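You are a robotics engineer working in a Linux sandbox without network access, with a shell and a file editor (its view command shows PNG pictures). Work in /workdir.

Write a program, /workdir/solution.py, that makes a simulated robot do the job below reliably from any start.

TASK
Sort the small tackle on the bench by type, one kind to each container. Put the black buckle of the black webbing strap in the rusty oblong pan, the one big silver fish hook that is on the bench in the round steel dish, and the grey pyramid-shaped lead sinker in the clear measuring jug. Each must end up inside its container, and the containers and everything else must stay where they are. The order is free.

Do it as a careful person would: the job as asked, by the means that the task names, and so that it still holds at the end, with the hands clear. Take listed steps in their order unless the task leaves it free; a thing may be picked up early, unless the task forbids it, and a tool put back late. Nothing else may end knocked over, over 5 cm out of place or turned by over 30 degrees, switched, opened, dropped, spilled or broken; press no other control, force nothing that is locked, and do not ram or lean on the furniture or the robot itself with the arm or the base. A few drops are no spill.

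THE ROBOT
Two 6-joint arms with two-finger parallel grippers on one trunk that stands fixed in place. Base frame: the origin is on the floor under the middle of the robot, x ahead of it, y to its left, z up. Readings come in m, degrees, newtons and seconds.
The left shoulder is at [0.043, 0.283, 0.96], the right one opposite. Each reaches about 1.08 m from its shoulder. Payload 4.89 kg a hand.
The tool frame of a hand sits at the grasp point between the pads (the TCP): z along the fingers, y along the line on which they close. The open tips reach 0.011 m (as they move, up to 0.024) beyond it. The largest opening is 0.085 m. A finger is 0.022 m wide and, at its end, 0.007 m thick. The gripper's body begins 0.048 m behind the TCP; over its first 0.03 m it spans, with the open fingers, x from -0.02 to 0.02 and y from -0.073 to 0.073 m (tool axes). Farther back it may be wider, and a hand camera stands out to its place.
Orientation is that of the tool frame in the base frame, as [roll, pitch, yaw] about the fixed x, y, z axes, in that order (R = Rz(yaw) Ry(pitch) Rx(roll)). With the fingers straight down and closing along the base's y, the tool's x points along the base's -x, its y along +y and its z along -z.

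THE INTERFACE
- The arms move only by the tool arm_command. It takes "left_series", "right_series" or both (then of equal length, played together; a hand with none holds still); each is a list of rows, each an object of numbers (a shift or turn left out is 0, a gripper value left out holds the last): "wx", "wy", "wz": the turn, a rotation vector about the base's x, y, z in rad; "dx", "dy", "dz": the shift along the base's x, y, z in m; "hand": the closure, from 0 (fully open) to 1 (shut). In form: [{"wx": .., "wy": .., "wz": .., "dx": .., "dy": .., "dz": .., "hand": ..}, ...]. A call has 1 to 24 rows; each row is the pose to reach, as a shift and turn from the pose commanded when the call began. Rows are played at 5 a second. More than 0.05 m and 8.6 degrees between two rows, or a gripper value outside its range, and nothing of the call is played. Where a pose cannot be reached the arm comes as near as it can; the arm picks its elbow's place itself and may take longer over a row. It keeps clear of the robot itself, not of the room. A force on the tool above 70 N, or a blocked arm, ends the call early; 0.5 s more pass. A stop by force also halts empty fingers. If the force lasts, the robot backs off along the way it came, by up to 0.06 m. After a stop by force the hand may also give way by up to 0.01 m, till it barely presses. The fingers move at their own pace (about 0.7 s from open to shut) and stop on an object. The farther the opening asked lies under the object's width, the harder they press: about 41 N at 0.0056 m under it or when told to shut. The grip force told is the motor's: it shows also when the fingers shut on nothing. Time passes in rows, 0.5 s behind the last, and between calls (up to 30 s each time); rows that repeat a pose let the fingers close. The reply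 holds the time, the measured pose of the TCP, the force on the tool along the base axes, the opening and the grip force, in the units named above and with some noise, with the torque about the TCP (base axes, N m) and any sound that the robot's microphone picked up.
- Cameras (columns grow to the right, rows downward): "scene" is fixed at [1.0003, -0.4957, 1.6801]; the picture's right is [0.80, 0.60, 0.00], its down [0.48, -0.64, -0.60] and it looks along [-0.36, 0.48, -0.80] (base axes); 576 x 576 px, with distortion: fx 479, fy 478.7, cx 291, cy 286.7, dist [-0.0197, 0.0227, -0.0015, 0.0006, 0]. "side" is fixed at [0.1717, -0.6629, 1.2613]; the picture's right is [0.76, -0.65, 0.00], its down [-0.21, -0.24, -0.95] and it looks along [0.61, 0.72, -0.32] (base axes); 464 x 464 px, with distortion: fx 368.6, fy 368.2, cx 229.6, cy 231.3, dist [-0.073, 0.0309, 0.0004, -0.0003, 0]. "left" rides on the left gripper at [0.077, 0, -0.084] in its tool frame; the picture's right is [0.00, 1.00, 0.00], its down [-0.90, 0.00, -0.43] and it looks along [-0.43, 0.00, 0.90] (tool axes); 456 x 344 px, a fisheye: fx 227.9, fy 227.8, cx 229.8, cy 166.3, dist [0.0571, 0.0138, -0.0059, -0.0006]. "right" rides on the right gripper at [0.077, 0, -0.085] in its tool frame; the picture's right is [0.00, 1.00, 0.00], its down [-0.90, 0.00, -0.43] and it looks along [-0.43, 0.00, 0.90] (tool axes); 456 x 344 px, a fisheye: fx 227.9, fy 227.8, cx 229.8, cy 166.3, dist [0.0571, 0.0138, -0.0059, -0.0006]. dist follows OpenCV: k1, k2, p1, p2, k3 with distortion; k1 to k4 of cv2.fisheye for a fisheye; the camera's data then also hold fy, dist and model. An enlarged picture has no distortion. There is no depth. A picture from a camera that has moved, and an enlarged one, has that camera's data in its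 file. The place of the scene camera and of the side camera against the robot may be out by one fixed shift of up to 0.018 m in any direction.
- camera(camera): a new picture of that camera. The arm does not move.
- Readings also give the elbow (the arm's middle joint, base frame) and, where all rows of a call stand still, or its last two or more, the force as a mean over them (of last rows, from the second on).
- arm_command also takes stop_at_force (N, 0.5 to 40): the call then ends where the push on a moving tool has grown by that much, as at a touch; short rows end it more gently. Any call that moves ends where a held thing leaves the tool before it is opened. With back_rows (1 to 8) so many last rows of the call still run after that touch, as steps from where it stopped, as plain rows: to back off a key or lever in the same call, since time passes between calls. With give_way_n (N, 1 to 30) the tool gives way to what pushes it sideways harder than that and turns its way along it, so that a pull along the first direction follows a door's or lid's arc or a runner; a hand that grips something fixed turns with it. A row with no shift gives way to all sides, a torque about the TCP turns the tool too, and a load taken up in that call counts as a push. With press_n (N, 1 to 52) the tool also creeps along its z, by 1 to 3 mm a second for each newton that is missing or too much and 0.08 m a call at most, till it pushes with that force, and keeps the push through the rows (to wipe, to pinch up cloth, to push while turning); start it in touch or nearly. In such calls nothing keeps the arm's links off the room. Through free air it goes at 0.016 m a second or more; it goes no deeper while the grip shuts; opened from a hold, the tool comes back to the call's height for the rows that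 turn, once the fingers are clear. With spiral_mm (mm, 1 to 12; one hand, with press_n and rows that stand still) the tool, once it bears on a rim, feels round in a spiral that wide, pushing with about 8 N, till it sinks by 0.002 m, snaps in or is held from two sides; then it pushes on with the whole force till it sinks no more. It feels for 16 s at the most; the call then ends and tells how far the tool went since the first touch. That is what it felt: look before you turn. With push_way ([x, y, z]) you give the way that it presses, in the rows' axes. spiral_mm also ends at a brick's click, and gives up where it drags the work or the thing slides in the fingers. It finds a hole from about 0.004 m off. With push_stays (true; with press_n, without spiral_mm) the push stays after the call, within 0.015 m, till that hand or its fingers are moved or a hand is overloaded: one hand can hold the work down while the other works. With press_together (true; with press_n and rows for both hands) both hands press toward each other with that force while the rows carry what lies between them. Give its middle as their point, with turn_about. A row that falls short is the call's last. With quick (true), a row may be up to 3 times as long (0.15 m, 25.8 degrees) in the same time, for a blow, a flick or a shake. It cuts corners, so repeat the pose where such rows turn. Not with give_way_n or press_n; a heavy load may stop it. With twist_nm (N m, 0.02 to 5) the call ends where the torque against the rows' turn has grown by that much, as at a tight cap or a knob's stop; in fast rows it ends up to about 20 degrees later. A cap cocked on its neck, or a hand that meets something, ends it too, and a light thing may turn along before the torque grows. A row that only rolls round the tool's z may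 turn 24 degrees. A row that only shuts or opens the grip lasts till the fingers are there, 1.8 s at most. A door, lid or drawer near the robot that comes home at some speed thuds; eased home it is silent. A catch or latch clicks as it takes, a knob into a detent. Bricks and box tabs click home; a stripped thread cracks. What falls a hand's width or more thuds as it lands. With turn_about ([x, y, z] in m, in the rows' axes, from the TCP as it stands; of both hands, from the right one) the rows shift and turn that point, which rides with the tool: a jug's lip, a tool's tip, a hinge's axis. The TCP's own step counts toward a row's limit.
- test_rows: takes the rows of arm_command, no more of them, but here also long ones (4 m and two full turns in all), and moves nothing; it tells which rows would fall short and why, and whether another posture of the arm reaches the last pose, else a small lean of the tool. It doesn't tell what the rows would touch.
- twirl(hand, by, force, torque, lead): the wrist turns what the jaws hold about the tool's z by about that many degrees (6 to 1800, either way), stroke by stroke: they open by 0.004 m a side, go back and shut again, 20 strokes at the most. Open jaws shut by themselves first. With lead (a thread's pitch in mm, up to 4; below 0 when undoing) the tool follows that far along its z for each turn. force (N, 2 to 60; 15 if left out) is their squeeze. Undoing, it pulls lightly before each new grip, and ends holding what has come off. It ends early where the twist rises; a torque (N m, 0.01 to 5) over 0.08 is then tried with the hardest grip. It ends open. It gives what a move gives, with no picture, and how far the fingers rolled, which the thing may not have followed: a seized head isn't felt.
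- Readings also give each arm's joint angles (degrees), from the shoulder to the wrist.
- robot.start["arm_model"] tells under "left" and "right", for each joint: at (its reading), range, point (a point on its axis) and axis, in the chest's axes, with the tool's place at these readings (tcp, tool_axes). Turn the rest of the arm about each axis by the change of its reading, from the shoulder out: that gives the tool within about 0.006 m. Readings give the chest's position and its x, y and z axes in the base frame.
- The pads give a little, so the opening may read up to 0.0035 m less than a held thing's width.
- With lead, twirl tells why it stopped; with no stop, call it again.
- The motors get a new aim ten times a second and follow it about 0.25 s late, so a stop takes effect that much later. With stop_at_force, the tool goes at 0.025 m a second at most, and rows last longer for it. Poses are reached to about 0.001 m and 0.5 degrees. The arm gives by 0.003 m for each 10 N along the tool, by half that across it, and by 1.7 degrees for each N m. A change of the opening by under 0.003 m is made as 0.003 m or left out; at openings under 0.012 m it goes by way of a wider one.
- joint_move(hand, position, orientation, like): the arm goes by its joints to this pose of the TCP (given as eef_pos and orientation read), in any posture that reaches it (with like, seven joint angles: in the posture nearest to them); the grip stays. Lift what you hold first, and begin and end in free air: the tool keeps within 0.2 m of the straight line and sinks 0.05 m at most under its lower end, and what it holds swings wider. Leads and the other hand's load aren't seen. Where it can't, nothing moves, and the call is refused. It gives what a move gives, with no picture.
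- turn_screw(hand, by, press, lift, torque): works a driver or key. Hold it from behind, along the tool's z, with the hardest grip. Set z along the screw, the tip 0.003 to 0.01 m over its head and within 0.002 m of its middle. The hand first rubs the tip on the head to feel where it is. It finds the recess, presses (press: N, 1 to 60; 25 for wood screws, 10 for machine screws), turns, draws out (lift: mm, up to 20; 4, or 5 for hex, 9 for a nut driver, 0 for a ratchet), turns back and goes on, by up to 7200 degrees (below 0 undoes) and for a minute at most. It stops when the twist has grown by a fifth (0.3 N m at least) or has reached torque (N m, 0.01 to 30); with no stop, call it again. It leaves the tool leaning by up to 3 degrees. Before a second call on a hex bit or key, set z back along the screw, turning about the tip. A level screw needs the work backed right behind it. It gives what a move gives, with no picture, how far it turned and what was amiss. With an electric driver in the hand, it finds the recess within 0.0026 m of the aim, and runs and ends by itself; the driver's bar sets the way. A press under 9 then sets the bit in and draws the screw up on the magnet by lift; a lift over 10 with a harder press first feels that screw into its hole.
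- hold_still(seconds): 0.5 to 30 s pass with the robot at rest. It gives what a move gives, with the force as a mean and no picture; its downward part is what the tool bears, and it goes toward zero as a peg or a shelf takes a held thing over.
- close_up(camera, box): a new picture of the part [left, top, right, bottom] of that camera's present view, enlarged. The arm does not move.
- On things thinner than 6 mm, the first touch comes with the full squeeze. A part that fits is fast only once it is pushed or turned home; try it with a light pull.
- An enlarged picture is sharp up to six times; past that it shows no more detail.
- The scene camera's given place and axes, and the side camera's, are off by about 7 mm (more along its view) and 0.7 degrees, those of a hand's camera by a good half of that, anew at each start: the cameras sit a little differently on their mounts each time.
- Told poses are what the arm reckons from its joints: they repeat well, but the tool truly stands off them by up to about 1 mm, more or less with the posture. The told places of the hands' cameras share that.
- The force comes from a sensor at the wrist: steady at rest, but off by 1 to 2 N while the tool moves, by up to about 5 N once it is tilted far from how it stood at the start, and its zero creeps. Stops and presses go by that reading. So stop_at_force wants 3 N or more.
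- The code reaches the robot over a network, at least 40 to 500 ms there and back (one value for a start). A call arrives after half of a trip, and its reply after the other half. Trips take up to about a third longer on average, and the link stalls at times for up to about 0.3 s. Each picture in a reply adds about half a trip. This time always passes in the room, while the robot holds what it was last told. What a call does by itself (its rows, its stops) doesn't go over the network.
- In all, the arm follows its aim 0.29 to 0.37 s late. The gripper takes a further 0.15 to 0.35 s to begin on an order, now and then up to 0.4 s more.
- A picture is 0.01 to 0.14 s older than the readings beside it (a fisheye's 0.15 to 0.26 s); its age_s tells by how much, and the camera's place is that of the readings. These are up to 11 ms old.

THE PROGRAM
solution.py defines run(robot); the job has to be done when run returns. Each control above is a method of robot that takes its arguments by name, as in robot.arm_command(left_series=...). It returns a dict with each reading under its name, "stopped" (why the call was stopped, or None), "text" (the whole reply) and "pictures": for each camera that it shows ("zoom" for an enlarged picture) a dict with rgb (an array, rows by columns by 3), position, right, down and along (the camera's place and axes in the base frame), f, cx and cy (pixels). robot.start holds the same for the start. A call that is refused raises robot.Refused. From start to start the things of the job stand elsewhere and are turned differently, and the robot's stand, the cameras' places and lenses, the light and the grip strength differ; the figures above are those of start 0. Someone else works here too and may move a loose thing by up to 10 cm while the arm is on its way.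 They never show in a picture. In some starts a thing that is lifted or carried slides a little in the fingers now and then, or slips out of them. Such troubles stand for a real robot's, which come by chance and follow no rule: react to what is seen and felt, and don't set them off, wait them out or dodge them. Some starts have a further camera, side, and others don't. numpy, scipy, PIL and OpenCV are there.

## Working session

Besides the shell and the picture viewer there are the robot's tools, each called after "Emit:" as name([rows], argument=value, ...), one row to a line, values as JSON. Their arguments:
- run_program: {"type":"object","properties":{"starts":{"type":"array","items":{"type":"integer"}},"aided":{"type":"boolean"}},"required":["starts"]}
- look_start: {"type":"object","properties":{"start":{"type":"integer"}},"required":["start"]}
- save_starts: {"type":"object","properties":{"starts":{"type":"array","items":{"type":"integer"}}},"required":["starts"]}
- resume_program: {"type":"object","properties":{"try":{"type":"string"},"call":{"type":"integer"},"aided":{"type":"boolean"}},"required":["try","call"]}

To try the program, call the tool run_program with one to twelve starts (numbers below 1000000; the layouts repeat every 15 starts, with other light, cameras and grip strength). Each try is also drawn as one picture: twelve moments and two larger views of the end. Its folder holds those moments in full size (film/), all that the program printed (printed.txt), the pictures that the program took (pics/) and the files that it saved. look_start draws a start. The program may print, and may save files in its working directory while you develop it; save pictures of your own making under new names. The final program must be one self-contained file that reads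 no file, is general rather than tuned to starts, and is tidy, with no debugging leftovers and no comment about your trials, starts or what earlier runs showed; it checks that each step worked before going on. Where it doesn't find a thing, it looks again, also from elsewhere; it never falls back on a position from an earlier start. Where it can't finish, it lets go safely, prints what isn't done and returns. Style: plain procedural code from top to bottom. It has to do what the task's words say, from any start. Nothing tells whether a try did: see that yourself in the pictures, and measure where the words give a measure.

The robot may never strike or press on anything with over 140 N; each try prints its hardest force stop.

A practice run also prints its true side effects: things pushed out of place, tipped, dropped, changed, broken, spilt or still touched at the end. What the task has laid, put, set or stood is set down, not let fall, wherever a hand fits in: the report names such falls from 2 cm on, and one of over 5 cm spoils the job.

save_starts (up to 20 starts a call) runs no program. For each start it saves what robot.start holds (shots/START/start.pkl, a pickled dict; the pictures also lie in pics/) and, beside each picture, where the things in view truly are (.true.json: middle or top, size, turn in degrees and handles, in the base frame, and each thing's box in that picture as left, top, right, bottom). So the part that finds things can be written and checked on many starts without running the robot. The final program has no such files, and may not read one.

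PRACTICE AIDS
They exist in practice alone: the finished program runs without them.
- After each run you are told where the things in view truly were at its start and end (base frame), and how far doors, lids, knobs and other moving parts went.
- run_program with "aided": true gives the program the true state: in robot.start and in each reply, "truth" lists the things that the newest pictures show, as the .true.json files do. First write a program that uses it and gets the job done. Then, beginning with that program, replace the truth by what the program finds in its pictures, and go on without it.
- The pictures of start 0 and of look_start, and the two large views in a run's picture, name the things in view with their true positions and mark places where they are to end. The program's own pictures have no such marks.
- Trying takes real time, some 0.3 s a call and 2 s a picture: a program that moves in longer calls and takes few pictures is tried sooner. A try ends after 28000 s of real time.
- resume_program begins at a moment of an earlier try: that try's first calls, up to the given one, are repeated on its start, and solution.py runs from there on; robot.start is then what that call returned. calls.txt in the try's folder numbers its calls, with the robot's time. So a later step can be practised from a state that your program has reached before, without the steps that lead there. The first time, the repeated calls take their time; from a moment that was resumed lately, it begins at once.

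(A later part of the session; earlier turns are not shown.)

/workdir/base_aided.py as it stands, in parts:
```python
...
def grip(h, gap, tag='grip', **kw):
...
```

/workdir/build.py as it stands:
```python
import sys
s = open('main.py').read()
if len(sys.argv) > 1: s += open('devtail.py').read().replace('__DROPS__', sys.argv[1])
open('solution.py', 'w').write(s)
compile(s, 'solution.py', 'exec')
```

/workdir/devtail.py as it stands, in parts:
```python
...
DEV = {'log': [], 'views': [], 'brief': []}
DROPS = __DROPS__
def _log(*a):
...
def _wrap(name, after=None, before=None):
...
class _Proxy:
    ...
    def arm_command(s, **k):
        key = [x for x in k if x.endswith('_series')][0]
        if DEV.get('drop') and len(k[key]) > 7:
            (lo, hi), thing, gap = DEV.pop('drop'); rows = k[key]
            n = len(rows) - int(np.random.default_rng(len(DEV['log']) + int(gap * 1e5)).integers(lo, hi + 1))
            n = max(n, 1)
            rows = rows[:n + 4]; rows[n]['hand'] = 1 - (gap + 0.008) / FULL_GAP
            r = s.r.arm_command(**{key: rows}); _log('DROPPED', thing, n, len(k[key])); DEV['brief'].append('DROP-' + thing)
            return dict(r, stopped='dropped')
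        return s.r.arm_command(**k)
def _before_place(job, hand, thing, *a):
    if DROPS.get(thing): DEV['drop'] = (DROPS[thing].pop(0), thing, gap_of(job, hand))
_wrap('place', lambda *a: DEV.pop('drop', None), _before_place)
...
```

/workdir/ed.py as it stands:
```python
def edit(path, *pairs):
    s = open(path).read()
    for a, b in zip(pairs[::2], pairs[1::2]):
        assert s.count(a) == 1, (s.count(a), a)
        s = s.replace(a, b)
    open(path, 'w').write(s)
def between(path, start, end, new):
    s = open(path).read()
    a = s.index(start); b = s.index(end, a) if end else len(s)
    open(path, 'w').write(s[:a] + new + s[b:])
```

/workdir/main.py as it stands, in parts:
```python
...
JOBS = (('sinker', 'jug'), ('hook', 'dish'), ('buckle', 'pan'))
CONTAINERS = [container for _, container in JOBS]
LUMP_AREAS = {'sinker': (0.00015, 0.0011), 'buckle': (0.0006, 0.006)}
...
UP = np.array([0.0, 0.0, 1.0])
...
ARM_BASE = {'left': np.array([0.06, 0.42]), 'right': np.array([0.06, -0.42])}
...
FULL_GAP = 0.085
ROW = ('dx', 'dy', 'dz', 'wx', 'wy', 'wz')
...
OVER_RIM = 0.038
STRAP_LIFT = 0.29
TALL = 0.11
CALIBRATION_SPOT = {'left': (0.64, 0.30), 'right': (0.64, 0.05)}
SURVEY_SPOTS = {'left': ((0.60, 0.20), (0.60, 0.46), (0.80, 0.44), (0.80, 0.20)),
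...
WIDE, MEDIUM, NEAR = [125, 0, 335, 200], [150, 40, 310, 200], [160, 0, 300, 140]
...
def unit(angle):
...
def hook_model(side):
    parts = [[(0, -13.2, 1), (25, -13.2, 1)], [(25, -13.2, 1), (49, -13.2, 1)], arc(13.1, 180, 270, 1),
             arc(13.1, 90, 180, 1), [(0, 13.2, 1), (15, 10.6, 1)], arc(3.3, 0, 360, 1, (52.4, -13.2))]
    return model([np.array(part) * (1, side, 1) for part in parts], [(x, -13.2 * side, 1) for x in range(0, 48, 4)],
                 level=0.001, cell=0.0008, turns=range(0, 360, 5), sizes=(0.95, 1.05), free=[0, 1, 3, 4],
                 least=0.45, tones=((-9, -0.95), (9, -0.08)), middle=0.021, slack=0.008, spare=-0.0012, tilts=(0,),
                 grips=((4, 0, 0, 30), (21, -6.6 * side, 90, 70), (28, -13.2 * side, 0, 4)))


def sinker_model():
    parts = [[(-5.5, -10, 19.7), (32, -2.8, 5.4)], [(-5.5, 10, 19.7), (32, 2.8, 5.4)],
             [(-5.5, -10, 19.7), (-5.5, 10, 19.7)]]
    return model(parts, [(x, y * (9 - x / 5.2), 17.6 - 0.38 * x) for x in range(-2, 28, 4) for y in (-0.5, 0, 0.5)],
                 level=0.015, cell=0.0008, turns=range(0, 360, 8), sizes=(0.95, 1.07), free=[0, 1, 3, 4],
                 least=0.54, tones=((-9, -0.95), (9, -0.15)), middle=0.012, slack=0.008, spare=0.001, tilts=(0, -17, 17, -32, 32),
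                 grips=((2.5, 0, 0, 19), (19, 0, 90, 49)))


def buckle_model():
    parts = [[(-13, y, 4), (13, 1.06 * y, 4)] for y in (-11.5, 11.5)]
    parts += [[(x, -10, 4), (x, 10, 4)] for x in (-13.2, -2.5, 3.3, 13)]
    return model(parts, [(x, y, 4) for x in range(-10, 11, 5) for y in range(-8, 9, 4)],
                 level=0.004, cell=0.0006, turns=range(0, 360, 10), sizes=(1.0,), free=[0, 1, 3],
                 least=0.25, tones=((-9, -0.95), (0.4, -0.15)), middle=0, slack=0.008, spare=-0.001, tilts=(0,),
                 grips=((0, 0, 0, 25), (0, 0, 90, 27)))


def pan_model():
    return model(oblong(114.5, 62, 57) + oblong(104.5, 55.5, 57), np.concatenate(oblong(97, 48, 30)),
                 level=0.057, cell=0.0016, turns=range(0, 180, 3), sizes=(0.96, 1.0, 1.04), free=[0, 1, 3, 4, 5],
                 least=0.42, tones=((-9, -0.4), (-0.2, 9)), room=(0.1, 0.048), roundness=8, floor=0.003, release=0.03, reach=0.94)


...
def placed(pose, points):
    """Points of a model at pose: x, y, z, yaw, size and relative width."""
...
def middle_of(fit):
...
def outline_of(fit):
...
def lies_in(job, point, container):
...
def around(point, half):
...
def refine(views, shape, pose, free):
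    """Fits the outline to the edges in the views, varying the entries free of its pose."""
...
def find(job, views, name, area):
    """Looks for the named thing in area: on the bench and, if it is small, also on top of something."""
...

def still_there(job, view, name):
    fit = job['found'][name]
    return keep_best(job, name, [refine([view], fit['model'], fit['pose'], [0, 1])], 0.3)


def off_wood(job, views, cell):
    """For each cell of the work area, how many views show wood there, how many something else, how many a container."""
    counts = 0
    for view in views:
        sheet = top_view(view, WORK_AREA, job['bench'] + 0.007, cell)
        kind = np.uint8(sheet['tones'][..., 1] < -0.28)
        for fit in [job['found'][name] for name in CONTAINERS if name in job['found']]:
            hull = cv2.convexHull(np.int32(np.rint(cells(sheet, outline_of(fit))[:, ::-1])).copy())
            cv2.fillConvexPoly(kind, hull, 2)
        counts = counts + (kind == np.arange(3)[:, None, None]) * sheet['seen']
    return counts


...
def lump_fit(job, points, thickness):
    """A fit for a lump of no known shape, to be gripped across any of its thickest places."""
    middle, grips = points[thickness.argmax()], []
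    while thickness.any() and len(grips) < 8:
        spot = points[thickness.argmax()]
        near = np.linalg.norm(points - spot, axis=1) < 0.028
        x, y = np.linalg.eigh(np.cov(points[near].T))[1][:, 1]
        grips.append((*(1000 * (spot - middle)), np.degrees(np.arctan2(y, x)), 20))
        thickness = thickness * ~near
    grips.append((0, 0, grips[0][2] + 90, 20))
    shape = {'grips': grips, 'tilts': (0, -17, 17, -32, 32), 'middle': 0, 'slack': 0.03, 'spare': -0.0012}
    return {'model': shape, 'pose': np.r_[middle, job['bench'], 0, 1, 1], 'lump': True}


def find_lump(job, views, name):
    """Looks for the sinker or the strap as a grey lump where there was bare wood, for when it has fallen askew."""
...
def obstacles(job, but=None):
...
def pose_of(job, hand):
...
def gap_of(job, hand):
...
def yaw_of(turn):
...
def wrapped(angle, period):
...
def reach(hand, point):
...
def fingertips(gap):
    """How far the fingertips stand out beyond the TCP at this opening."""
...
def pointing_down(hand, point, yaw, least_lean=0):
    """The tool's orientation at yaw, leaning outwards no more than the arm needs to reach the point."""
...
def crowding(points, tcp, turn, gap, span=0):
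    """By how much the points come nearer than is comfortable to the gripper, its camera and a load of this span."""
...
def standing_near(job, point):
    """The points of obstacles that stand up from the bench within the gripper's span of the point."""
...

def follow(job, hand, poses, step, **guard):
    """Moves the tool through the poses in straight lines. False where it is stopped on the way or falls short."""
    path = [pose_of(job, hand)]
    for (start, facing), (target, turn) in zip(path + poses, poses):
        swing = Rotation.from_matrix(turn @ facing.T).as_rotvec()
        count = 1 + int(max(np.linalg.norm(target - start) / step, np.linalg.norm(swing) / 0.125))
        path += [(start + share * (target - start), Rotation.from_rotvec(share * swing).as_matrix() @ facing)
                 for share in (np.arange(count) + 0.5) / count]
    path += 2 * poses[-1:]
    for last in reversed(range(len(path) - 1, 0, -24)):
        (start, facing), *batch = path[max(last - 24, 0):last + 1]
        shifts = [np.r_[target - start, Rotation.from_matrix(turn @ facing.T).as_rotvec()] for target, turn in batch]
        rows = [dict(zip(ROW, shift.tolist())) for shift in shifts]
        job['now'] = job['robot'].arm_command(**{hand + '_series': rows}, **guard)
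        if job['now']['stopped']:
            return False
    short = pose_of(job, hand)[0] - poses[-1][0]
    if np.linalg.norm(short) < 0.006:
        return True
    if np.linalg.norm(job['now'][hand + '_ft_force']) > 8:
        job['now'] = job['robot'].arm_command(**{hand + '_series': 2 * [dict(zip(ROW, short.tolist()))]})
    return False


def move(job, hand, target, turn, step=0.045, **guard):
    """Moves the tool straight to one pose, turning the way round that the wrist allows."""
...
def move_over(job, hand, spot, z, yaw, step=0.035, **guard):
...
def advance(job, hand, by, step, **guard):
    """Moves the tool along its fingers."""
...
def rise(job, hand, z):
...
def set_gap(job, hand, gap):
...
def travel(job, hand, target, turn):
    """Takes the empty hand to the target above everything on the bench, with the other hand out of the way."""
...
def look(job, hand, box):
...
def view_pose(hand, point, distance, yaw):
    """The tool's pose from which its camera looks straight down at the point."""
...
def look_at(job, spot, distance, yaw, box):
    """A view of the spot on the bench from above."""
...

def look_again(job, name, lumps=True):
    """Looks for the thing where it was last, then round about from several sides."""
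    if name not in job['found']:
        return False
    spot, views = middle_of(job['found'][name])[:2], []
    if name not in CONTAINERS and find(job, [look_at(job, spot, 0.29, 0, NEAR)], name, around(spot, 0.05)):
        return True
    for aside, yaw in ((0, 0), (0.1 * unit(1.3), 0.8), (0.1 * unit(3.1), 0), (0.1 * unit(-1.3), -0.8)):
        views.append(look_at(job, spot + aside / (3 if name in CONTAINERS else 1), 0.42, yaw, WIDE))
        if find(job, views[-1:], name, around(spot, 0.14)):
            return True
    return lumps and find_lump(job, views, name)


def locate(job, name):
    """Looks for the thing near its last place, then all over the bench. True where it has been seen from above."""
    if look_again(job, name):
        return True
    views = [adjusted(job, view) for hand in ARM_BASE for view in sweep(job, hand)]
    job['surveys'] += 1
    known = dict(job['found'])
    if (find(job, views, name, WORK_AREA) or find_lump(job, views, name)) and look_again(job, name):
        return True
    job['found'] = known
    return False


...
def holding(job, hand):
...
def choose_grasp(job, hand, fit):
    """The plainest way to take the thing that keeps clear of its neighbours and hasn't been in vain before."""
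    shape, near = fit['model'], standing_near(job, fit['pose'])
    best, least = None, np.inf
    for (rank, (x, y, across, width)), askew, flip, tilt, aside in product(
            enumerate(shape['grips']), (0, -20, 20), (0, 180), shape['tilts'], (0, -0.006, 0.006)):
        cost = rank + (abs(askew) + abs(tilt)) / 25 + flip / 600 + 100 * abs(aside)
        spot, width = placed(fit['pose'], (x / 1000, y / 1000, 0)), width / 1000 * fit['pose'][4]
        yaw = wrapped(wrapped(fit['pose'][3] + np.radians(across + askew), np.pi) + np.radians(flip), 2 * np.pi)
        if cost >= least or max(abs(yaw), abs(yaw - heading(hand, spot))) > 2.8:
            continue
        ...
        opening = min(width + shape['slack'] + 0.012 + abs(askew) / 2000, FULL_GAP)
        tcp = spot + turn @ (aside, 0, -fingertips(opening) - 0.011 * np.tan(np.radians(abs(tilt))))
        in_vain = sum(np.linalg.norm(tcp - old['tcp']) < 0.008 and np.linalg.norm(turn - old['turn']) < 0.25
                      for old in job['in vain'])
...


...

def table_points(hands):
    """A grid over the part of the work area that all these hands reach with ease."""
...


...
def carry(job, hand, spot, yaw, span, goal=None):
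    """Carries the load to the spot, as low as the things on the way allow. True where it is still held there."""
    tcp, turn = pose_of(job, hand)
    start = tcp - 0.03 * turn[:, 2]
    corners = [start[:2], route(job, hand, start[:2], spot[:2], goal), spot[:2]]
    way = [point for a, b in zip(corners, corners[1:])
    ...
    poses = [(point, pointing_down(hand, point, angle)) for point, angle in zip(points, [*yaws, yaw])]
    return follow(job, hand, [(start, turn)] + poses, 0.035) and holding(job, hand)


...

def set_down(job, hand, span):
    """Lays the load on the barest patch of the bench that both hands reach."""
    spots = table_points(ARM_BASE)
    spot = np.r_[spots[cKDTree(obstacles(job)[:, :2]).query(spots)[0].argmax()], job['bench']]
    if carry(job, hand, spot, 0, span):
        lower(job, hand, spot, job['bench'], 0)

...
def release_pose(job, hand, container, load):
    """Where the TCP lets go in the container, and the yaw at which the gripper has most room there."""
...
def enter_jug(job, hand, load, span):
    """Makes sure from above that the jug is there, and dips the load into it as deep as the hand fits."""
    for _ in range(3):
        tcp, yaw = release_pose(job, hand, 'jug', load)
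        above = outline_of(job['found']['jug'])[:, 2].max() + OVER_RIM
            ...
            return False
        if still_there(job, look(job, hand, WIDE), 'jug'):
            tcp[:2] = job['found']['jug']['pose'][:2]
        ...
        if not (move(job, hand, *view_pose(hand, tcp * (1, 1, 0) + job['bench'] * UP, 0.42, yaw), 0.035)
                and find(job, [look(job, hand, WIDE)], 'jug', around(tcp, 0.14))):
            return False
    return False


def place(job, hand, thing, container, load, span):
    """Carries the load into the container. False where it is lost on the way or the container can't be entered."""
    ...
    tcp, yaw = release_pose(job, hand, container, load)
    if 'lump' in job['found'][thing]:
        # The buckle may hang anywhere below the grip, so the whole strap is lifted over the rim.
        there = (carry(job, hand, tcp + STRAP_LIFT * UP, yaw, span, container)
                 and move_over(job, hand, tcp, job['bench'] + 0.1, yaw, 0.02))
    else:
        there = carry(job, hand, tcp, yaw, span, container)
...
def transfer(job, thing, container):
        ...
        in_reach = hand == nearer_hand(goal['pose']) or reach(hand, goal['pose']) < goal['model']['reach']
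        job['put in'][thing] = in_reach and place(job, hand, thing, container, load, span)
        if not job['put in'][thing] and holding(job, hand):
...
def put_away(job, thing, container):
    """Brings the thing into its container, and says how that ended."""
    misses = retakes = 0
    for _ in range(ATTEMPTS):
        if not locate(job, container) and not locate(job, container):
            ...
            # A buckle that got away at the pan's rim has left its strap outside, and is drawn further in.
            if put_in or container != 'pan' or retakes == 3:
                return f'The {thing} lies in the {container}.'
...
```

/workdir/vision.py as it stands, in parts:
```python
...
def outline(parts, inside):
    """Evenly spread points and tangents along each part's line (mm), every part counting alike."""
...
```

```bash
cd /workdir && python - <<'E'
from ed import *
P = 'main.py'
edit(P, "least=0.42, tones=((-9, -0.4), (-0.2, 9))", "least=0.44, tones=((-9, -0.48), (-0.2, 9))")
between(P, 'def still_there', 'def off_wood', '''def still_there(job, view, name):
    """Whether a view of a part of the container shows it at its place, which it then sets right."""
    fit = job['found'][name]
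    fit = refine([view], fit['model'], fit['pose'], [0, 1])
    there = fit['parts'] @ fit['seen'] > fit['model']['least'] * max(fit['seen'].sum(), 1.5)
    if there:
        job['found'][name] = fit
    return there


''')
edit(P, '''def follow(job''', '''def way_out(job, point):
    """The level direction that leads from the point away from the walls near it, also from under a rim."""
    walls = [job['clutter'][job['clutter'][:, 2] > job['bench']]]
    for name, fit in job['found'].items():
        if name in CONTAINERS:
            scale = 1.3 if lies_in(job, point, name) else 0.7
            walls.append(placed(fit['pose'], scale * fit['model']['points'].reshape(-1, 3)))
    apart = (point - np.concatenate(walls)) * (1, 1, 0)
    push = (np.linalg.norm(apart, axis=1) + 0.005) ** -6 @ apart
    return push / np.linalg.norm(push)


def wall_within(job, point, distance):
    return (np.linalg.norm(standing_near(job, point)[:, :2] - point[:2], axis=1) < distance).any()


def follow(job''')
between(P, "        in_vain = sum(", 'def table_points', '''        in_vain = sum(np.linalg.norm(tcp - old['tcp']) < 0.01 and abs(turn[:, 1] @ old['turn'][:, 1]) ** 8
                      for old in job['in vain'])
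        crowded = crowding(near, tcp, turn, opening)
        cost += 300 * crowded + 2 * in_vain
        if cost < least:
            best, least = {'tcp': tcp, 'turn': turn, 'width': width, 'opening': opening, 'crowded': crowded}, cost
    return best


def touch_down(job, hand, tcp, turn, opening):
    """Comes down along the fingers until they bear on something. True where that is near the place expected."""
    along = turn[:, 2]
    above = tcp - along * (tcp[2] - job['bench'] - 0.19) / along[2]
    set_gap(job, hand, opening)
    if (travel(job, hand, above, pointing_down(hand, above, yaw_of(turn))) and move(job, hand, tcp - 0.13 * along, turn)
            and move(job, hand, tcp - 0.016 * along, turn, 0.005, stop_at_force=4)):
        advance(job, hand, 0.032, 0.002, stop_at_force=4)
    return bool(job['now']['stopped']) and np.linalg.norm(pose_of(job, hand)[0] - tcp) < 0.017


def take(job, hand, grasp, shape):
    """Feels for the surface with open fingers, shuts them and eases the grip. True where they hold the thing."""
    width, opening = grasp['width'], grasp['opening']
    if not touch_down(job, hand, grasp['tcp'], grasp['turn'], opening):
        return False
    advance(job, hand, fingertips(opening) - fingertips(width) - shape['spare'], 0.02)
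    set_gap(job, hand, width - shape['slack'] - 0.001)
    if not (holding(job, hand) and abs(gap_of(job, hand) - width) < shape['slack']):
        return False
    if gap_of(job, hand) > 0.015:
        set_gap(job, hand, gap_of(job, hand) - shape['slack'] / 4)
    return holding(job, hand)


def slide_out(job, hand, fit):
    """Slides the thing away from a wall under the shut fingertips. False where they have no room for that."""
    middle = middle_of(fit)
    away, edge = way_out(job, middle), outline_of(fit) - middle
    outermost = edge[(edge @ away - 0.4 * np.abs(edge @ np.cross(UP, away))).argmax()]
    tcp = middle + outermost + 0.002 * away + fingertips(0) * UP
    turn = pointing_down(hand, tcp, wrapped(np.arctan2(away[1], away[0]), np.pi))
    if crowding(standing_near(job, tcp), tcp, turn, 0) > 0.012:
        return False
    if touch_down(job, hand, tcp, turn, 0):
        move(job, hand, pose_of(job, hand)[0] + SLIDE * away, turn, 0.006, press_n=6)
        fit['pose'][:3] += SLIDE * away
    return True


def pick(job, hand, thing):
    """Looks at the thing once more and grips it. Gives where the load's middle is in the tool's frame, or None.

    After failures it tries by turns to slide the thing into the open and to take it as a mere lump.
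    """
    fit, failures = job['found'][thing], job['failures']
    job['failures'] += 1
    if 'lump' in fit or (failures % 3 == 2 and thing in LUMP_AREAS):
        seen = find_lump(job, list(views_round(job, middle_of(fit), 0.1)), thing)
    else:
        travel(job, hand, *view_pose(hand, middle_of(fit), 0.28, wrapped(fit['pose'][3], np.pi)))
        seen = find(job, [look(job, hand, NEAR)], thing, around(middle_of(fit), 0.04))
    if not seen and not failures:
        return None
    fit = job['found'][thing]
    grasp = choose_grasp(job, hand, fit)
    cramped = grasp['crowded'] > 0.008 or (failures and wall_within(job, middle_of(fit), 0.05))
    if cramped and failures % 3 != 2 and 'lump' not in fit and slide_out(job, hand, fit):
        return None
    if not take(job, hand, grasp, fit['model']):
        job['in vain'].append(grasp)
        set_gap(job, hand, grasp['opening'] - 0.01)
        return None
    job['failures'] = 0
    tcp, turn = pose_of(job, hand)
    return np.zeros(3) if 'lump' in fit else (middle_of(fit) - tcp) @ turn


''')
between(P, 'def look_again', 'def locate', '''def views_round(job, spot, aside):
    """Wide views of the spot from above and from three sides, each taken when it is asked for."""
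    for way, yaw in ((0, 0), (unit(1.3), 0.8), (unit(3.1), 0), (unit(-1.3), -0.8)):
        yield look_at(job, spot[:2] + aside * way, 0.42, yaw, WIDE)


def look_again(job, name, lumps=True):
    """Looks for the thing where it was last, then round about from several sides."""
    if name not in job['found']:
        return False
    spot, views = middle_of(job['found'][name]), []
    if name not in CONTAINERS and find(job, [look_at(job, spot, 0.29, 0, NEAR)], name, around(spot, 0.05)):
        return True
    for view in views_round(job, spot, 0.033 if name in CONTAINERS else 0.1):
        if find(job, [view], name, around(spot, 0.14)):
            return True
        views.append(view)
    return lumps and find_lump(job, views, name)


''')
edit(P, '''    start = tcp - 0.03 * turn[:, 2]
    corners''', '''    out = [tcp + 0.025 * way_out(job, tcp) + 0.005 * UP] if wall_within(job, tcp, span + 0.015) else []
    start = [tcp, *out][-1] - 0.03 * turn[:, 2]
    corners''',
"    return follow(job, hand, [(start, turn)] + poses, 0.035) and holding(job, hand)",
"    return follow(job, hand, [(point, turn) for point in (*out, start)] + poses, 0.035) and holding(job, hand)",
'''def set_down(job, hand, span):
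    """Lays the load on the barest patch of the bench that both hands reach."""
    spots = table_points(ARM_BASE)
    spot = np.r_[spots[cKDTree(obstacles(job)[:, :2]).query(spots)[0].argmax()], job['bench']]
''', '''def barest_patch(job):
    """The middle of the barest patch of the bench that both hands reach."""
    spots = table_points(ARM_BASE)
    return np.r_[spots[cKDTree(obstacles(job)[:, :2]).query(spots)[0].argmax()], job['bench']]


def set_down(job, hand, span):
    spot = barest_patch(job)
''',
'''    for _ in range(3):
        tcp, yaw = release_pose(job, hand, 'jug', load)''', '''    for sightings in range(3):
        tcp, yaw = release_pose(job, hand, 'jug', load)''',
"        if still_there(job, look(job, hand, WIDE), 'jug'):", "        if still_there(job, look(job, hand, WIDE), 'jug') or sightings == 2:",
'''around(tcp, 0.14))):
            return False
    return False
''', '''around(tcp, 0.14))):
            break
    return False
''',
'''    if 'lump' in job['found'][thing]:
        # The buckle may hang anywhere below the grip, so the whole strap is lifted over the rim.
        there = (carry(job, hand, tcp + STRAP_LIFT * UP, yaw, span, container)
''', '''    if 'lump' in job['found'][thing]:
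        # The buckle may hang anywhere below the grip, so the whole strap is lifted, and only from out in the open.
        there = (np.linalg.norm(pose_of(job, hand)[0] - barest_patch(job)) < 0.07
                 and rise(job, hand, tcp[2] + STRAP_LIFT) and move_over(job, hand, tcp, tcp[2] + STRAP_LIFT, yaw, 0.02)
''',
"    misses = retakes = 0\n", "    misses = retakes = job['failures'] = 0\n",
"retakes == 3", "retakes == 2",
"STRAP_LIFT = 0.29\n", "STRAP_LIFT = 0.29\nSLIDE = 0.05\n")
E
sed -n '/^def carry/,/^def lower/p' main.py
```

```text
def carry(job, hand, spot, yaw, span, goal=None):
    """Carries the load to the spot, as low as the things on the way allow. True where it is still held there."""
    tcp, turn = pose_of(job, hand)
    out = [tcp + 0.025 * way_out(job, tcp) + 0.005 * UP] if wall_within(job, tcp, span + 0.015) else []
    start = [tcp, *out][-1] - 0.03 * turn[:, 2]
    corners = [start[:2], route(job, hand, start[:2], spot[:2], goal), spot[:2]]
    way = [point for a, b in zip(corners, corners[1:])
           for point in np.linspace(a, b, 1 + int(np.linalg.norm(b - a) / 0.034), endpoint=False)] + corners[2:]
    yaws = np.linspace(yaw_of(turn), yaw, len(way))
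    heights = maximum_filter1d([clear_height(job, hand, point, angle, span) for point, angle in zip(way, yaws)], 3)
    if goal:
        outline = outline_of(job['found'][goal])
        near = cKDTree(outline[:, :2]).query(way)[0] < 0.15
        heights[near] = np.maximum(heights[near], outline[:, 2].max() + OVER_RIM)
    points = [*np.c_[way, heights], np.r_[spot[:2], max(spot[2], job['bench'] + CARRY_HEIGHT)]]
    poses = [(point, pointing_down(hand, point, angle)) for point, angle in zip(points, [*yaws, yaw])]
    return follow(job, hand, [(point, turn) for point in (*out, start)] + poses, 0.035) and holding(job, hand)


def lower(job, hand, spot, surface, yaw):
```

```bash
cd /workdir && python - <<'E'
from ed import *
P = 'main.py'
edit(P, '''    out = [tcp + 0.025 * way_out(job, tcp) + 0.005 * UP] if wall_within(job, tcp, span + 0.015) else []
    start = [tcp, *out][-1] - 0.03 * turn[:, 2]
''', '''    start = tcp - 0.03 * turn[:, 2]
''', "[(point, turn) for point in (*out, start)] + poses", "[(start, turn)] + poses",
"spare=-0.0012, tilts=(0,),", "spare=-0.0012, flat=True,",
"spare=0.001, tilts=(0, -17, 17, -32, 32),", "spare=0.001, flat=False,",
"spare=-0.001, tilts=(0,),", "spare=-0.001, flat=True,",
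"'tilts': (0, -17, 17, -32, 32), 'middle'", "'flat': False, 'middle'",
"    best, least = None, np.inf\n", "    tilts = (0,) if shape['flat'] else (0, -17, 17, -32, 32)\n    best, least = None, np.inf\n",
"shape['tilts'], (0, -0.006", "tilts, (0, -0.006",
"'lump' not in fit and slide_out", "fit['model']['flat'] and slide_out",
'''        job['put in'][thing] = in_reach and place(''', '''        job['put in'][thing] = back_off(job, hand, span) and in_reach and place(''',
'''def table_points''', '''def back_off(job, hand, span):
    """Draws a load just gripped out from under any rim, so that lifting it can't catch there."""
    tcp, turn = pose_of(job, hand)
    if not wall_within(job, tcp, span + 0.015) or any(lies_in(job, tcp, name) for name in CONTAINERS):
        return True
    return move(job, hand, tcp + 0.03 * way_out(job, tcp) + 0.005 * UP, turn, 0.01)


def table_points''')
between('devtail.py', "        if DEV.get('drop') and len", "        return s.r.arm_command(**k)", '''        if DEV.get('drop') and len(k[key]) > 5:
            (lo, hi), thing, gap, here, outline = DEV.pop('drop'); rows = k[key]
            rng = np.random.default_rng(len(DEV['log']) + int(gap * 1e5)); d = rng.uniform(lo, hi) / 1000
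            A = np.array([[r[c] for c in ROW] for r in rows]); t = np.arange(2, len(rows) - 1, 0.05)
            F = np.array([np.interp(t, np.arange(len(rows)), c) for c in A.T]).T
            hull = cv2.convexHull(np.float32(outline[:, :2]))
            dist = np.array([-cv2.pointPolygonTest(hull, tuple(map(float, p)), True) for p in (here + F[:, :3])[:, :2]])
            i = np.argmax(dist < d); row = dict(zip(ROW, F[i].tolist()))
            s.r.arm_command(**{key: rows[:int(t[i]) + 1][:22] + [row, row]})
            r = s.r.arm_command(**{key: [{'hand': 1 - (gap + 0.008) / FULL_GAP}]})
            _log('DROPPED', thing, round(d * 1000), len(rows)); DEV['brief'].append('DROP-' + thing[0])
            return dict(r, stopped='dropped')
''')
edit('devtail.py', '''def _before_place(job, hand, thing, *a):
    if DROPS.get(thing): DEV['drop'] = (DROPS[thing].pop(0), thing, gap_of(job, hand))''', '''def _before_place(job, hand, thing, container, *a):
    if DROPS.get(thing) and not (thing == 'buckle' and 'lump' in job['found'][thing]):
        DEV['drop'] = (DROPS[thing].pop(0), thing, gap_of(job, hand), pose_of(job, hand)[0], outline_of(job['found'][container]))
_wrap('slide_out', lambda r, *a: (_log('SLIDE', r), r and DEV['brief'].append('slide')))
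if DROPS.get('only'): JOBS = tuple(j for j in JOBS if j[0] in DROPS['only'])''')
E
python build.py "{'only':['hook','buckle'],'hook':[(5,20)]*3,'buckle':[(3,18)]*3}"
```

```text
(no output)
```

Emit:
run_program(starts=[35,34,31], aided=true)

```text
start 35: the program ran to its end; ended at 637 s after 323 calls; force stops 0; side effects: none; picture: runs/014_start35/film.png
truly, at the start (base frame, m): strap buckle middle [0.647, 0.112, 0.806], turned 156.0 degrees; rusty loaf pan middle [0.492, -0.291, 0.829], turned -87.0 degrees; big fishing hook middle [0.672, 0.181, 0.803], turned -130.0 degrees; steel parts dish middle [0.835, 0.202, 0.823], turned 90.0 degrees; small lead pyramid sinker middle [0.593, 0.288, 0.81], turned -156.0 degrees; measuring jug middle [0.747, -0.325, 0.873], turned 60.0 degrees; drive head switch middle [0.792, 0.338, 0.891], turned to -0.0 degrees (shut 0.0, open 48.0); speed dial middle [0.801, 0.406, 0.882], turned to 0.0 degrees (shut 0.0, open 240.0); take-up switch middle [0.795, 0.473, 0.891], turned to -0.0 degrees (shut 0.0, open 48.0); black webbing strap middle [0.614, 0.117, 0.804], its own corners [[0.692, 0.082, 0.801], [0.699, 0.098, 0.801], [0.635, 0.126, 0.803], [0.625, 0.142, 0.803]], 88% lying open; counter zero key middle [0.86, 0.332, 0.872], slid to -0.0 (shut 0.0, open 0.002); power switch middle [0.796, 0.533, 0.891], turned to -0.0 degrees (shut 0.0, open 48.0)
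truly, at the end (base frame, m): strap buckle middle [0.507, -0.3, 0.807], turned -107.0 degrees; rusty loaf pan middle [0.494, -0.295, 0.829], turned -87.0 degrees; big fishing hook middle [0.835, 0.207, 0.818], turned -167.0 degrees; steel parts dish middle [0.835, 0.202, 0.823], turned 90.0 degrees; small lead pyramid sinker middle [0.593, 0.288, 0.81], turned -156.0 degrees; measuring jug middle [0.747, -0.325, 0.873], turned 60.0 degrees; black webbing strap middle [0.5, -0.329, 0.813], its own corners [[0.514, -0.246, 0.805], [0.531, -0.251, 0.805], [0.511, -0.384, 0.805], [0.526, -0.374, 0.81]], 71% lying open; white plastic chip middle [0.527, -0.371, 0.806], turned -76.0 degrees
truly, parts that move: drive head switch turns from 0 (shut) to 48 (open) degrees: -0 at the start, -0 to -0 on the way, -0 at the end; speed dial turns from 0 (shut) to 240 (open) degrees: 0 at the start, 0 to 0 on the way, 0 at the end; take-up switch turns from 0 (shut) to 48 (open) degrees: -0 at the start, -0 to -0 on the way, -0 at the end; counter zero key slides from 0 (shut) to 2 (open) mm: -0 at the start, -0 to -0 on the way, -0 at the end; power switch turns from 0 (shut) to 48 (open) degrees: -0 at the start, -0 to -0 on the way, -0 at the end; tool drawer slides from 0 (shut) to 320 (open) mm: 0 at the start, 0 to 0 on the way, 0 at the end; kitchen scale tare button slides from 0 (shut) to 2 (open) mm: -0 at the start, -0 to -0 on the way, -0 at the end; degreaser bottle trigger turns from 0 (shut) to 20 (open) degrees: -0 at the start, -0 to -0 on the way, -0 at the end
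The hook lies in the dish.
The buckle left the hand in the pan, but is not made out there.
DROP-h SLIP*2 DROP-h no-h*4 miss no-h slide miss DROP-h DROP-b no-b*5 lump*2 no-b*5 lump*2 no-b*10 cpu 82

start 34: the program ran to its end; ended at 710 s after 337 calls; force stops 0; side effects: none; picture: runs/014_start34/film.png
truly, at the start (base frame, m): strap buckle middle [0.625, -0.022, 0.802], turned -152.0 degrees; rusty loaf pan middle [0.564, -0.219, 0.825], turned -78.0 degrees; big fishing hook middle [0.702, 0.422, 0.799], turned 149.0 degrees; steel parts dish middle [0.933, 0.179, 0.819], turned 107.0 degrees; small lead pyramid sinker middle [0.522, 0.069, 0.807], turned 35.0 degrees; measuring jug middle [0.754, -0.364, 0.87], turned 160.0 degrees
truly, at the end (base frame, m): strap buckle middle [0.565, -0.26, 0.806], turned -126.0 degrees; rusty loaf pan middle [0.564, -0.219, 0.825], turned -78.0 degrees; big fishing hook middle [0.933, 0.179, 0.814], turned 94.0 degrees; steel parts dish middle [0.933, 0.179, 0.819], turned 107.0 degrees; small lead pyramid sinker middle [0.522, 0.069, 0.807], turned 35.0 degrees; measuring jug middle [0.754, -0.364, 0.87], turned 160.0 degrees
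truly, parts that move: drive head switch turns from 0 (shut) to 48 (open) degrees: -0 at the start, -0 to -0 on the way, -0 at the end; speed dial turns from 0 (shut) to 240 (open) degrees: 0 at the start, 0 to 0 on the way, 0 at the end; take-up switch turns from 0 (shut) to 48 (open) degrees: -0 at the start, -0 to -0 on the way, -0 at the end; tool drawer slides from 0 (shut) to 320 (open) mm: 0 at the start, 0 to 0 on the way, 0 at the end; counter zero key slides from 0 (shut) to 2 (open) mm: -0 at the start, -0 to -0 on the way, -0 at the end; power switch turns from 0 (shut) to 48 (open) degrees: -0 at the start, -0 to -0 on the way, -0 at the end; degreaser bottle trigger turns from 0 (shut) to 20 (open) degrees: -0 at the start, -0 to -0 on the way, -0 at the end; tackle drawer slides from 0 (shut) to 320 (open) mm: 0 at the start, 0 to 0 on the way, 0 at the end
The hook lies in the dish.
The buckle left the hand in the pan, but is not made out there.
DROP-h*2 slide miss slide miss no-h DROP-h slide miss slide miss DROP-b*2 no-b*5 lump*2 no-b*5 lump*2 no-b*10 cpu 77

start 31: the program ran to its end; ended at 975 s after 480 calls; force stops 0; side effects: none; picture: runs/014_start31/film.png
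truly, at the start (base frame, m): strap buckle middle [0.718, 0.26, 0.805], turned 66.0 degrees; rusty loaf pan middle [0.668, -0.157, 0.829], turned 132.0 degrees; big fishing hook middle [0.709, 0.481, 0.802], turned -166.0 degrees; steel parts dish middle [0.916, 0.357, 0.821], turned -88.0 degrees; small lead pyramid sinker middle [0.661, 0.047, 0.81], turned 119.0 degrees; measuring jug middle [0.892, -0.169, 0.873], turned 113.0 degrees
truly, at the end (base frame, m): strap buckle middle [0.698, -0.186, 0.808], turned -177.0 degrees; rusty loaf pan middle [0.668, -0.157, 0.829], turned 132.0 degrees; big fishing hook middle [0.915, 0.358, 0.816], turned 155.0 degrees; steel parts dish middle [0.916, 0.357, 0.821], turned -88.0 degrees; small lead pyramid sinker middle [0.661, 0.047, 0.81], turned 119.0 degrees; measuring jug middle [0.892, -0.169, 0.873], turned 113.0 degrees
truly, parts that move: drive head switch turns from 0 (shut) to 48 (open) degrees: -0 at the start, -0 to -0 on the way, -0 at the end; speed dial turns from 0 (shut) to 240 (open) degrees: 0 at the start, 0 to 0 on the way, 0 at the end; counter zero key slides from 0 (shut) to 2 (open) mm: -0 at the start, -0 to -0 on the way, -0 at the end; tool drawer slides from 0 (shut) to 320 (open) mm: 0 at the start, 0 to 0 on the way, 0 at the end; take-up switch turns from 0 (shut) to 48 (open) degrees: -0 at the start, -0 to -0 on the way, -0 at the end; power switch turns from 0 (shut) to 48 (open) degrees: -0 at the start, -0 to -0 on the way, -0 at the end; kitchen scale tare button slides from 0 (shut) to 2 (open) mm: -0 at the start, -0 to -0 on the way, -0 at the end; degreaser bottle trigger turns from 0 (shut) to 20 (open) degrees: -0 at the start, -0 to -0 on the way, -0 at the end
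The hook lies in the dish.
The buckle lies in the pan.
DROP-h*2 slide miss slide miss DROP-h slide miss slide miss DROP-b*2 miss slide miss lump no-b*15 lump miss no-b DROP-b no-b*5 lump*2 no-b*5 lump*2 cpu 94
```

```bash
cd /workdir && cat > brief.sh <<'E'
#!/bin/bash
grep -v '^   \(move\|grip\|way\)' runs/$1/log.txt | grep -v 'picture\|False$\|FIND \(pan\|dish\|jug\)\|^LOWER\|^bench\|FIRST' | sed -E 's/\] \[[^]]*\] \[/] [/; s/ +/ /g; s/(m0\.[0-9]+) .*/\1/; s/^(LUMP [a-z]+ [^]]*\] [^]]*\]).*/\1/; s/\[.(left|right).(, .[a-z]+.)*\] //; s/ 1\. \]/]/; s/FIND //' | tail -n +4 | tr '\n' ';' | sed 's/\(PICK None\|DROPPED[^;]*\|SET_DOWN None\|PLACE True\);/\1\n/g'
E
chmod +x brief.sh; ./brief.sh 014_start31; echo; ./brief.sh 014_start35
```

```text
hook [15] [0.7292 0.484 0. 3.374 0.9967] m0.67;hook [16] [0.7295 0.4843 0. 3.3716 0.9962] m0.66;GRASP [0.726 0.483 0.821] [-180. 0. -167.] 0.03;PICK ok;DROPPED hook 15 19
hook [18] [0.8042 0.2819 0. 1.7994 0.987] m0.67;hook [19] [0.8045 0.2825 0. 1.8035 0.9881] m0.66;GRASP [0.804 0.286 0.821] [180. 0. 103.] 0.03;PICK ok;DROPPED hook 18 11
hook [21] [0.855 0.3003 0. 2.4689 0.9777] m0.66;hook [22] [0.8542 0.3 0. 2.4556 0.979] m0.67;GRASP [0.837 0.315 0.811] [-180. 0. -149.] 0.069;SLIDE True;PICK None
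hook [24] [0.8326 0.2906 0. 1.9785 0.9955] m0.64;hook [25] [0.8329 0.2913 0. 1.9978 0.9941] m0.65;GRASP [0.818 0.308 0.811] [-180. 0. -156.] 0.07;SLIDE True;PICK None
hook [27] [0.7928 0.2722 0. 2.0401 0.9836] m0.64;hook [28] [0.7927 0.2718 0. 2.0401 0.9905] m0.66;GRASP [0.791 0.275 0.821] [180. 0. 117.] 0.03;PICK ok;DROPPED hook 18 11
hook [30] [0.853 0.3001 0. 2.5631 0.99] m0.68;hook [31] [0.8525 0.3007 0. 2.5613 0.9853] m0.68;GRASP [0.834 0.314 0.811] [-180. 0. -143.] 0.069;SLIDE True;PICK None
hook [33] [0.8478 0.3107 0. 2.7725 0.9854] m0.63;hook [34] [0.8469 0.3096 0. 2.7555 0.9801] m0.66;GRASP [0.82 0.332 0.823] [180. 0. 178.] 0.004;SLIDE True;PICK None
hook [36] [0.8025 0.2912 0. 2.7529 0.9843] m0.67;hook [37] [0.8023 0.2899 0. 2.7379 0.9945] m0.67;GRASP [0.799 0.291 0.821] [180. 0. 157.] 0.03;PICK ok;PLACE True
hook [39] [0.9361 0.3493 0. 2.7255 0.9951] m0.46;PUT_AWAY ['hook', 'dish'] The hook lies in the dish.;buckle [41] [0.7146 0.2569 0. 1.3186 1.] m0.70;buckle [42] [0.7148 0.257 0. 1.317 1.] m0.70;GRASP [0.715 0.257 0.822] [-180. 0. -105.] 0.025;PICK ok;DROPPED buckle 16 23
buckle [44] [ 0.5655 -0.046 0. 0.0976 1.] m0.73;buckle [45] [ 0.5655 -0.0459 0. 0.0976 1.] m0.72;GRASP [ 0.563 -0.041 0.819] [-180. 0. 116.] 0.027;PICK ok;DROPPED buckle 6 18
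buckle [47] [ 0.5699 -0.0521 0. 0.6387 1.] m0.69;buckle [48] [ 0.5707 -0.0528 0. 0.6363 1.] m0.71;GRASP [ 0.567 -0.048 0.821] [-180. 0. 126.] 0.027;PICK None
buckle [50] [ 0.5729 -0.0509 0. 0.6587 1.] m0.70;buckle [51] [ 0.5726 -0.0512 0. 0.6555 1.] m0.69;GRASP [ 0.573 -0.051 0.821] [180. 0. 128.] 0.027;SLIDE True;PICK None
buckle [53] [ 0.5679 -0.041 0. 0.7867 1.] m0.69;LUMP buckle [54, 55, 56, 57] [[0.0, 0.0, 84.0];GRASP [ 0.588 -0.002 0.818] [-180. 0. -96.] 0.02;PICK ok;SET_DOWN None
buckle [64, 65, 66, 67, 68, 69, 70, 71] [0.985 0.4981 0.06 1.6278 1.] m0.26;LUMP buckle [79, 80, 81, 82] [[0.0, 0.0, -145.0];PICK None
buckle [89] [ 0.7386 -0.077 0. 0.846 1.] m0.44;buckle [90] [ 0.737 -0.0742 0. 0.9338 1.] m0.57;GRASP [ 0.737 -0.074 0.822] [-180. 0. -126.] 0.025;PICK ok;DROPPED buckle 4 10
LUMP buckle [93, 94, 95, 96] [[0.0, 0.0, 82.0];LUMP buckle [97, 98, 99, 100] [[0.0, 0.0, 84.0];GRASP [ 0.738 -0.06 0.818] [-180. 0. -148.] 0.02;PICK ok;SET_DOWN None
LUMP buckle [103, 104, 105, 106] [[0.0, 0.0, 168.0];LUMP buckle [107, 108, 109, 110] [[0.0, 0.0, 170.0];GRASP [0.566 0.232 0.818] [180. 0. 170.] 0.02;PICK ok;PLACE True
buckle [112] [ 0.6487 -0.1863 0. 0.2016 1.] m0.31;PUT_AWAY ['buckle', 'pan'] The buckle lies in the pan.;hook [114] [0.9356 0.3492 0. 2.73 0.9948] m0.44;PUT_AWAY ['hook', 'dish'] The hook lies in the dish.;buckle [116] [ 0.6544 -0.1858 0. 0.2261 1.] m0.35;PUT_AWAY ['buckle', 'pan'] The buckle lies in the pan.;
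hook [15] [0.6871 0.1957 0. 4.0063 0.968] m0.66;hook [16] [0.6871 0.1952 0. 3.9959 0.9649] m0.66;GRASP [0.685 0.192 0.821] [-180. 0. -131.] 0.029;PICK ok;DROPPED hook 12 11
hook [18] [0.7355 0.2453 0. 4.5029 0.9625] m0.65;hook [19] [0.7362 0.2455 0. 4.4943 0.9825] m0.65;GRASP [0.725 0.227 0.811] [180. 0. 168.] 0.069;PICK ok;hook [21] [0.7202 0.2429 0. 4.3991 0.9609] m0.65;hook [22] [0.7208 0.2417 0. 4.3793 0.9438] m0.64;GRASP [0.708 0.225 0.811] [180. 0. 161.] 0.066;PICK ok;hook [24] [0.6897 0.2356 0. 4.2364 0.9641] m0.64;hook [25] [0.6902 0.2358 0. 4.2392 0.973] m0.65;GRASP [0.688 0.232 0.821] [-180. 0. -117.] 0.029;PICK ok;DROPPED hook 7 11
hook [30] [0.7684 0.2265 0. 3.5669 0.9732] m0.55;PICK None
hook [33] [0.765 0.2253 0. 3.5777 0.9189] m0.46;GRASP [0.741 0.203 0.824] [-180. 0. -175.] 0.004;SLIDE True;PICK None
hook [36] [0.7205 0.2275 0. 3.5488 0.9614] m0.66;hook [37] [0.7208 0.2267 0. 3.5461 0.9593] m0.64;GRASP [0.717 0.225 0.821] [-180. 0. -157.] 0.029;PICK ok;DROPPED hook 16 11
hook [39] [0.7387 0.2294 0. 3.6083 0.9661] m0.64;hook [40] [0.7385 0.229 0. 3.6019 0.9605] m0.66;GRASP [0.735 0.227 0.819] [-180. 0. -174.] 0.029;PICK ok;PLACE True
hook [42] [0.8568 0.2095 0. 3.333 0.996] m0.43;PUT_AWAY ['hook', 'dish'] The hook lies in the dish.;buckle [44] [0.6469 0.1118 0. 2.7244 1.] m0.66;buckle [45] [0.6463 0.1121 0. 2.7258 1.] m0.67;GRASP [0.646 0.112 0.822] [180. 0. 156.] 0.025;PICK ok;DROPPED buckle 13 20
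LUMP buckle [48, 49, 50, 51] [[0.0, 0.0, 177.0];LUMP buckle [52, 53, 54, 55] [[0.0, 0.0, 178.0];GRASP [ 0.561 -0.155 0.818] [180. -32. 178.] 0.02;PICK ok;SET_DOWN None
LUMP buckle [58, 59, 60, 61] [[0.0, 0.0, 68.0];LUMP buckle [62, 63, 64, 65] [[0.0, 0.0, 83.0];GRASP [ 0.566 -0.094 0.819] [-180. 0. -97.] 0.02;PICK ok;PLACE True
PUT_AWAY ['buckle', 'pan'] The buckle left the hand in the pan, but is not made out there.;hook [73] [0.8567 0.209 0. 3.3293 0.9959] m0.42;PUT_AWAY ['hook', 'dish'] The hook lies in the dish.;PUT_AWAY ['buckle', 'pan'] The buckle left the hand in the pan, but is not made out there.;
```

```bash
cd /workdir && python dv.py 5 360 014_start31 22 25 48 51 53 59 60 90 102 112 014_start35 33 48 57 67 014_start34 58; for k in 22 31 48 51; do sed -n "/FIND [a-z]* \[$k\]/,/PICK/p" runs/014_start31/log.txt | tail -n +7 | sed -E 's/(right|left) t=[0-9.]* //; s/stop=stopped in row/STOP/; s/stop=None//' | cut -c1-140; done; grep -n 'press_n' runs/014_start31/calls.txt | head -3 | cut -c1-300
```

```text
   move p=[0.8352 0.2996 0.0277] o=[-179.7, -0.2, -149.0] F=[-0.3, -0.1, 0.1] gap=0.0 gf=51.5 STOP 10 (left hand): the force on the tool cha
   move p=[0.7939 0.275  0.0237] o=[180.0, 0.4, -148.4] F=[3.2, 2.5, 7.0] gap=0.0 gf=49.9  off=4.5 {'press_n': 6}
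SLIDE True
PICK ['left', 'hook'] None
   move p=[0.833  0.2989 0.0277] o=[179.7, -0.1, -148.6] F=[-0.1, -0.6, 0.1] gap=0.0 gf=49.0 STOP 10 (left hand): the force on the tool chan
   move p=[0.7907 0.2743 0.0242] o=[-179.7, 0.4, -149.0] F=[3.5, 3.0, 6.6] gap=0.0 gf=49.0  off=3.7 {'press_n': 6}
SLIDE True
PICK ['left', 'hook'] None
   move p=[ 0.5668 -0.0479  0.0235] o=[-179.9, -0.3, 126.0] F=[0.0, -0.2, 0.9] gap=0.0456 gf=0.2 STOP 10 (right hand): the force on the tool
   move p=[ 0.5668 -0.0483  0.0247] o=[-179.9, -0.3, 126.0] F=[-0.3, 0.1, 0.0] gap=0.0456 gf=0.0  off=0.4 
   grip p=[ 0.5669 -0.048   0.0258] o=[-179.9, 0.0, 126.0] F=[0.0, 0.0, 2.5] gap=0.0264 gf=55.7 
   grip p=[ 0.5671 -0.0479  0.026 ] o=[-180.0, 0.0, 126.0] F=[0.0, -0.4, 2.7] gap=0.0223 gf=0.1 
   grip p=[ 0.5673 -0.0477  0.025 ] o=[-180.0, 0.0, 126.0] F=[0.0, -0.1, 0.4] gap=0.0372 gf=0.1 
PICK ['right', 'buckle'] None
   move p=[ 0.5628 -0.0408  0.0312] o=[-179.9, -0.1, 132.8] F=[-0.3, -0.4, 2.1] gap=0.0 gf=51.8 STOP 10 (right hand): the force on the tool 
   move p=[ 0.5288 -0.0045  0.0245] o=[179.9, 0.2, 133.3] F=[2.7, -1.4, 4.6] gap=0.0 gf=49.4  off=6.7 {'press_n': 6}
SLIDE True
PICK ['right', 'buckle'] None
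```

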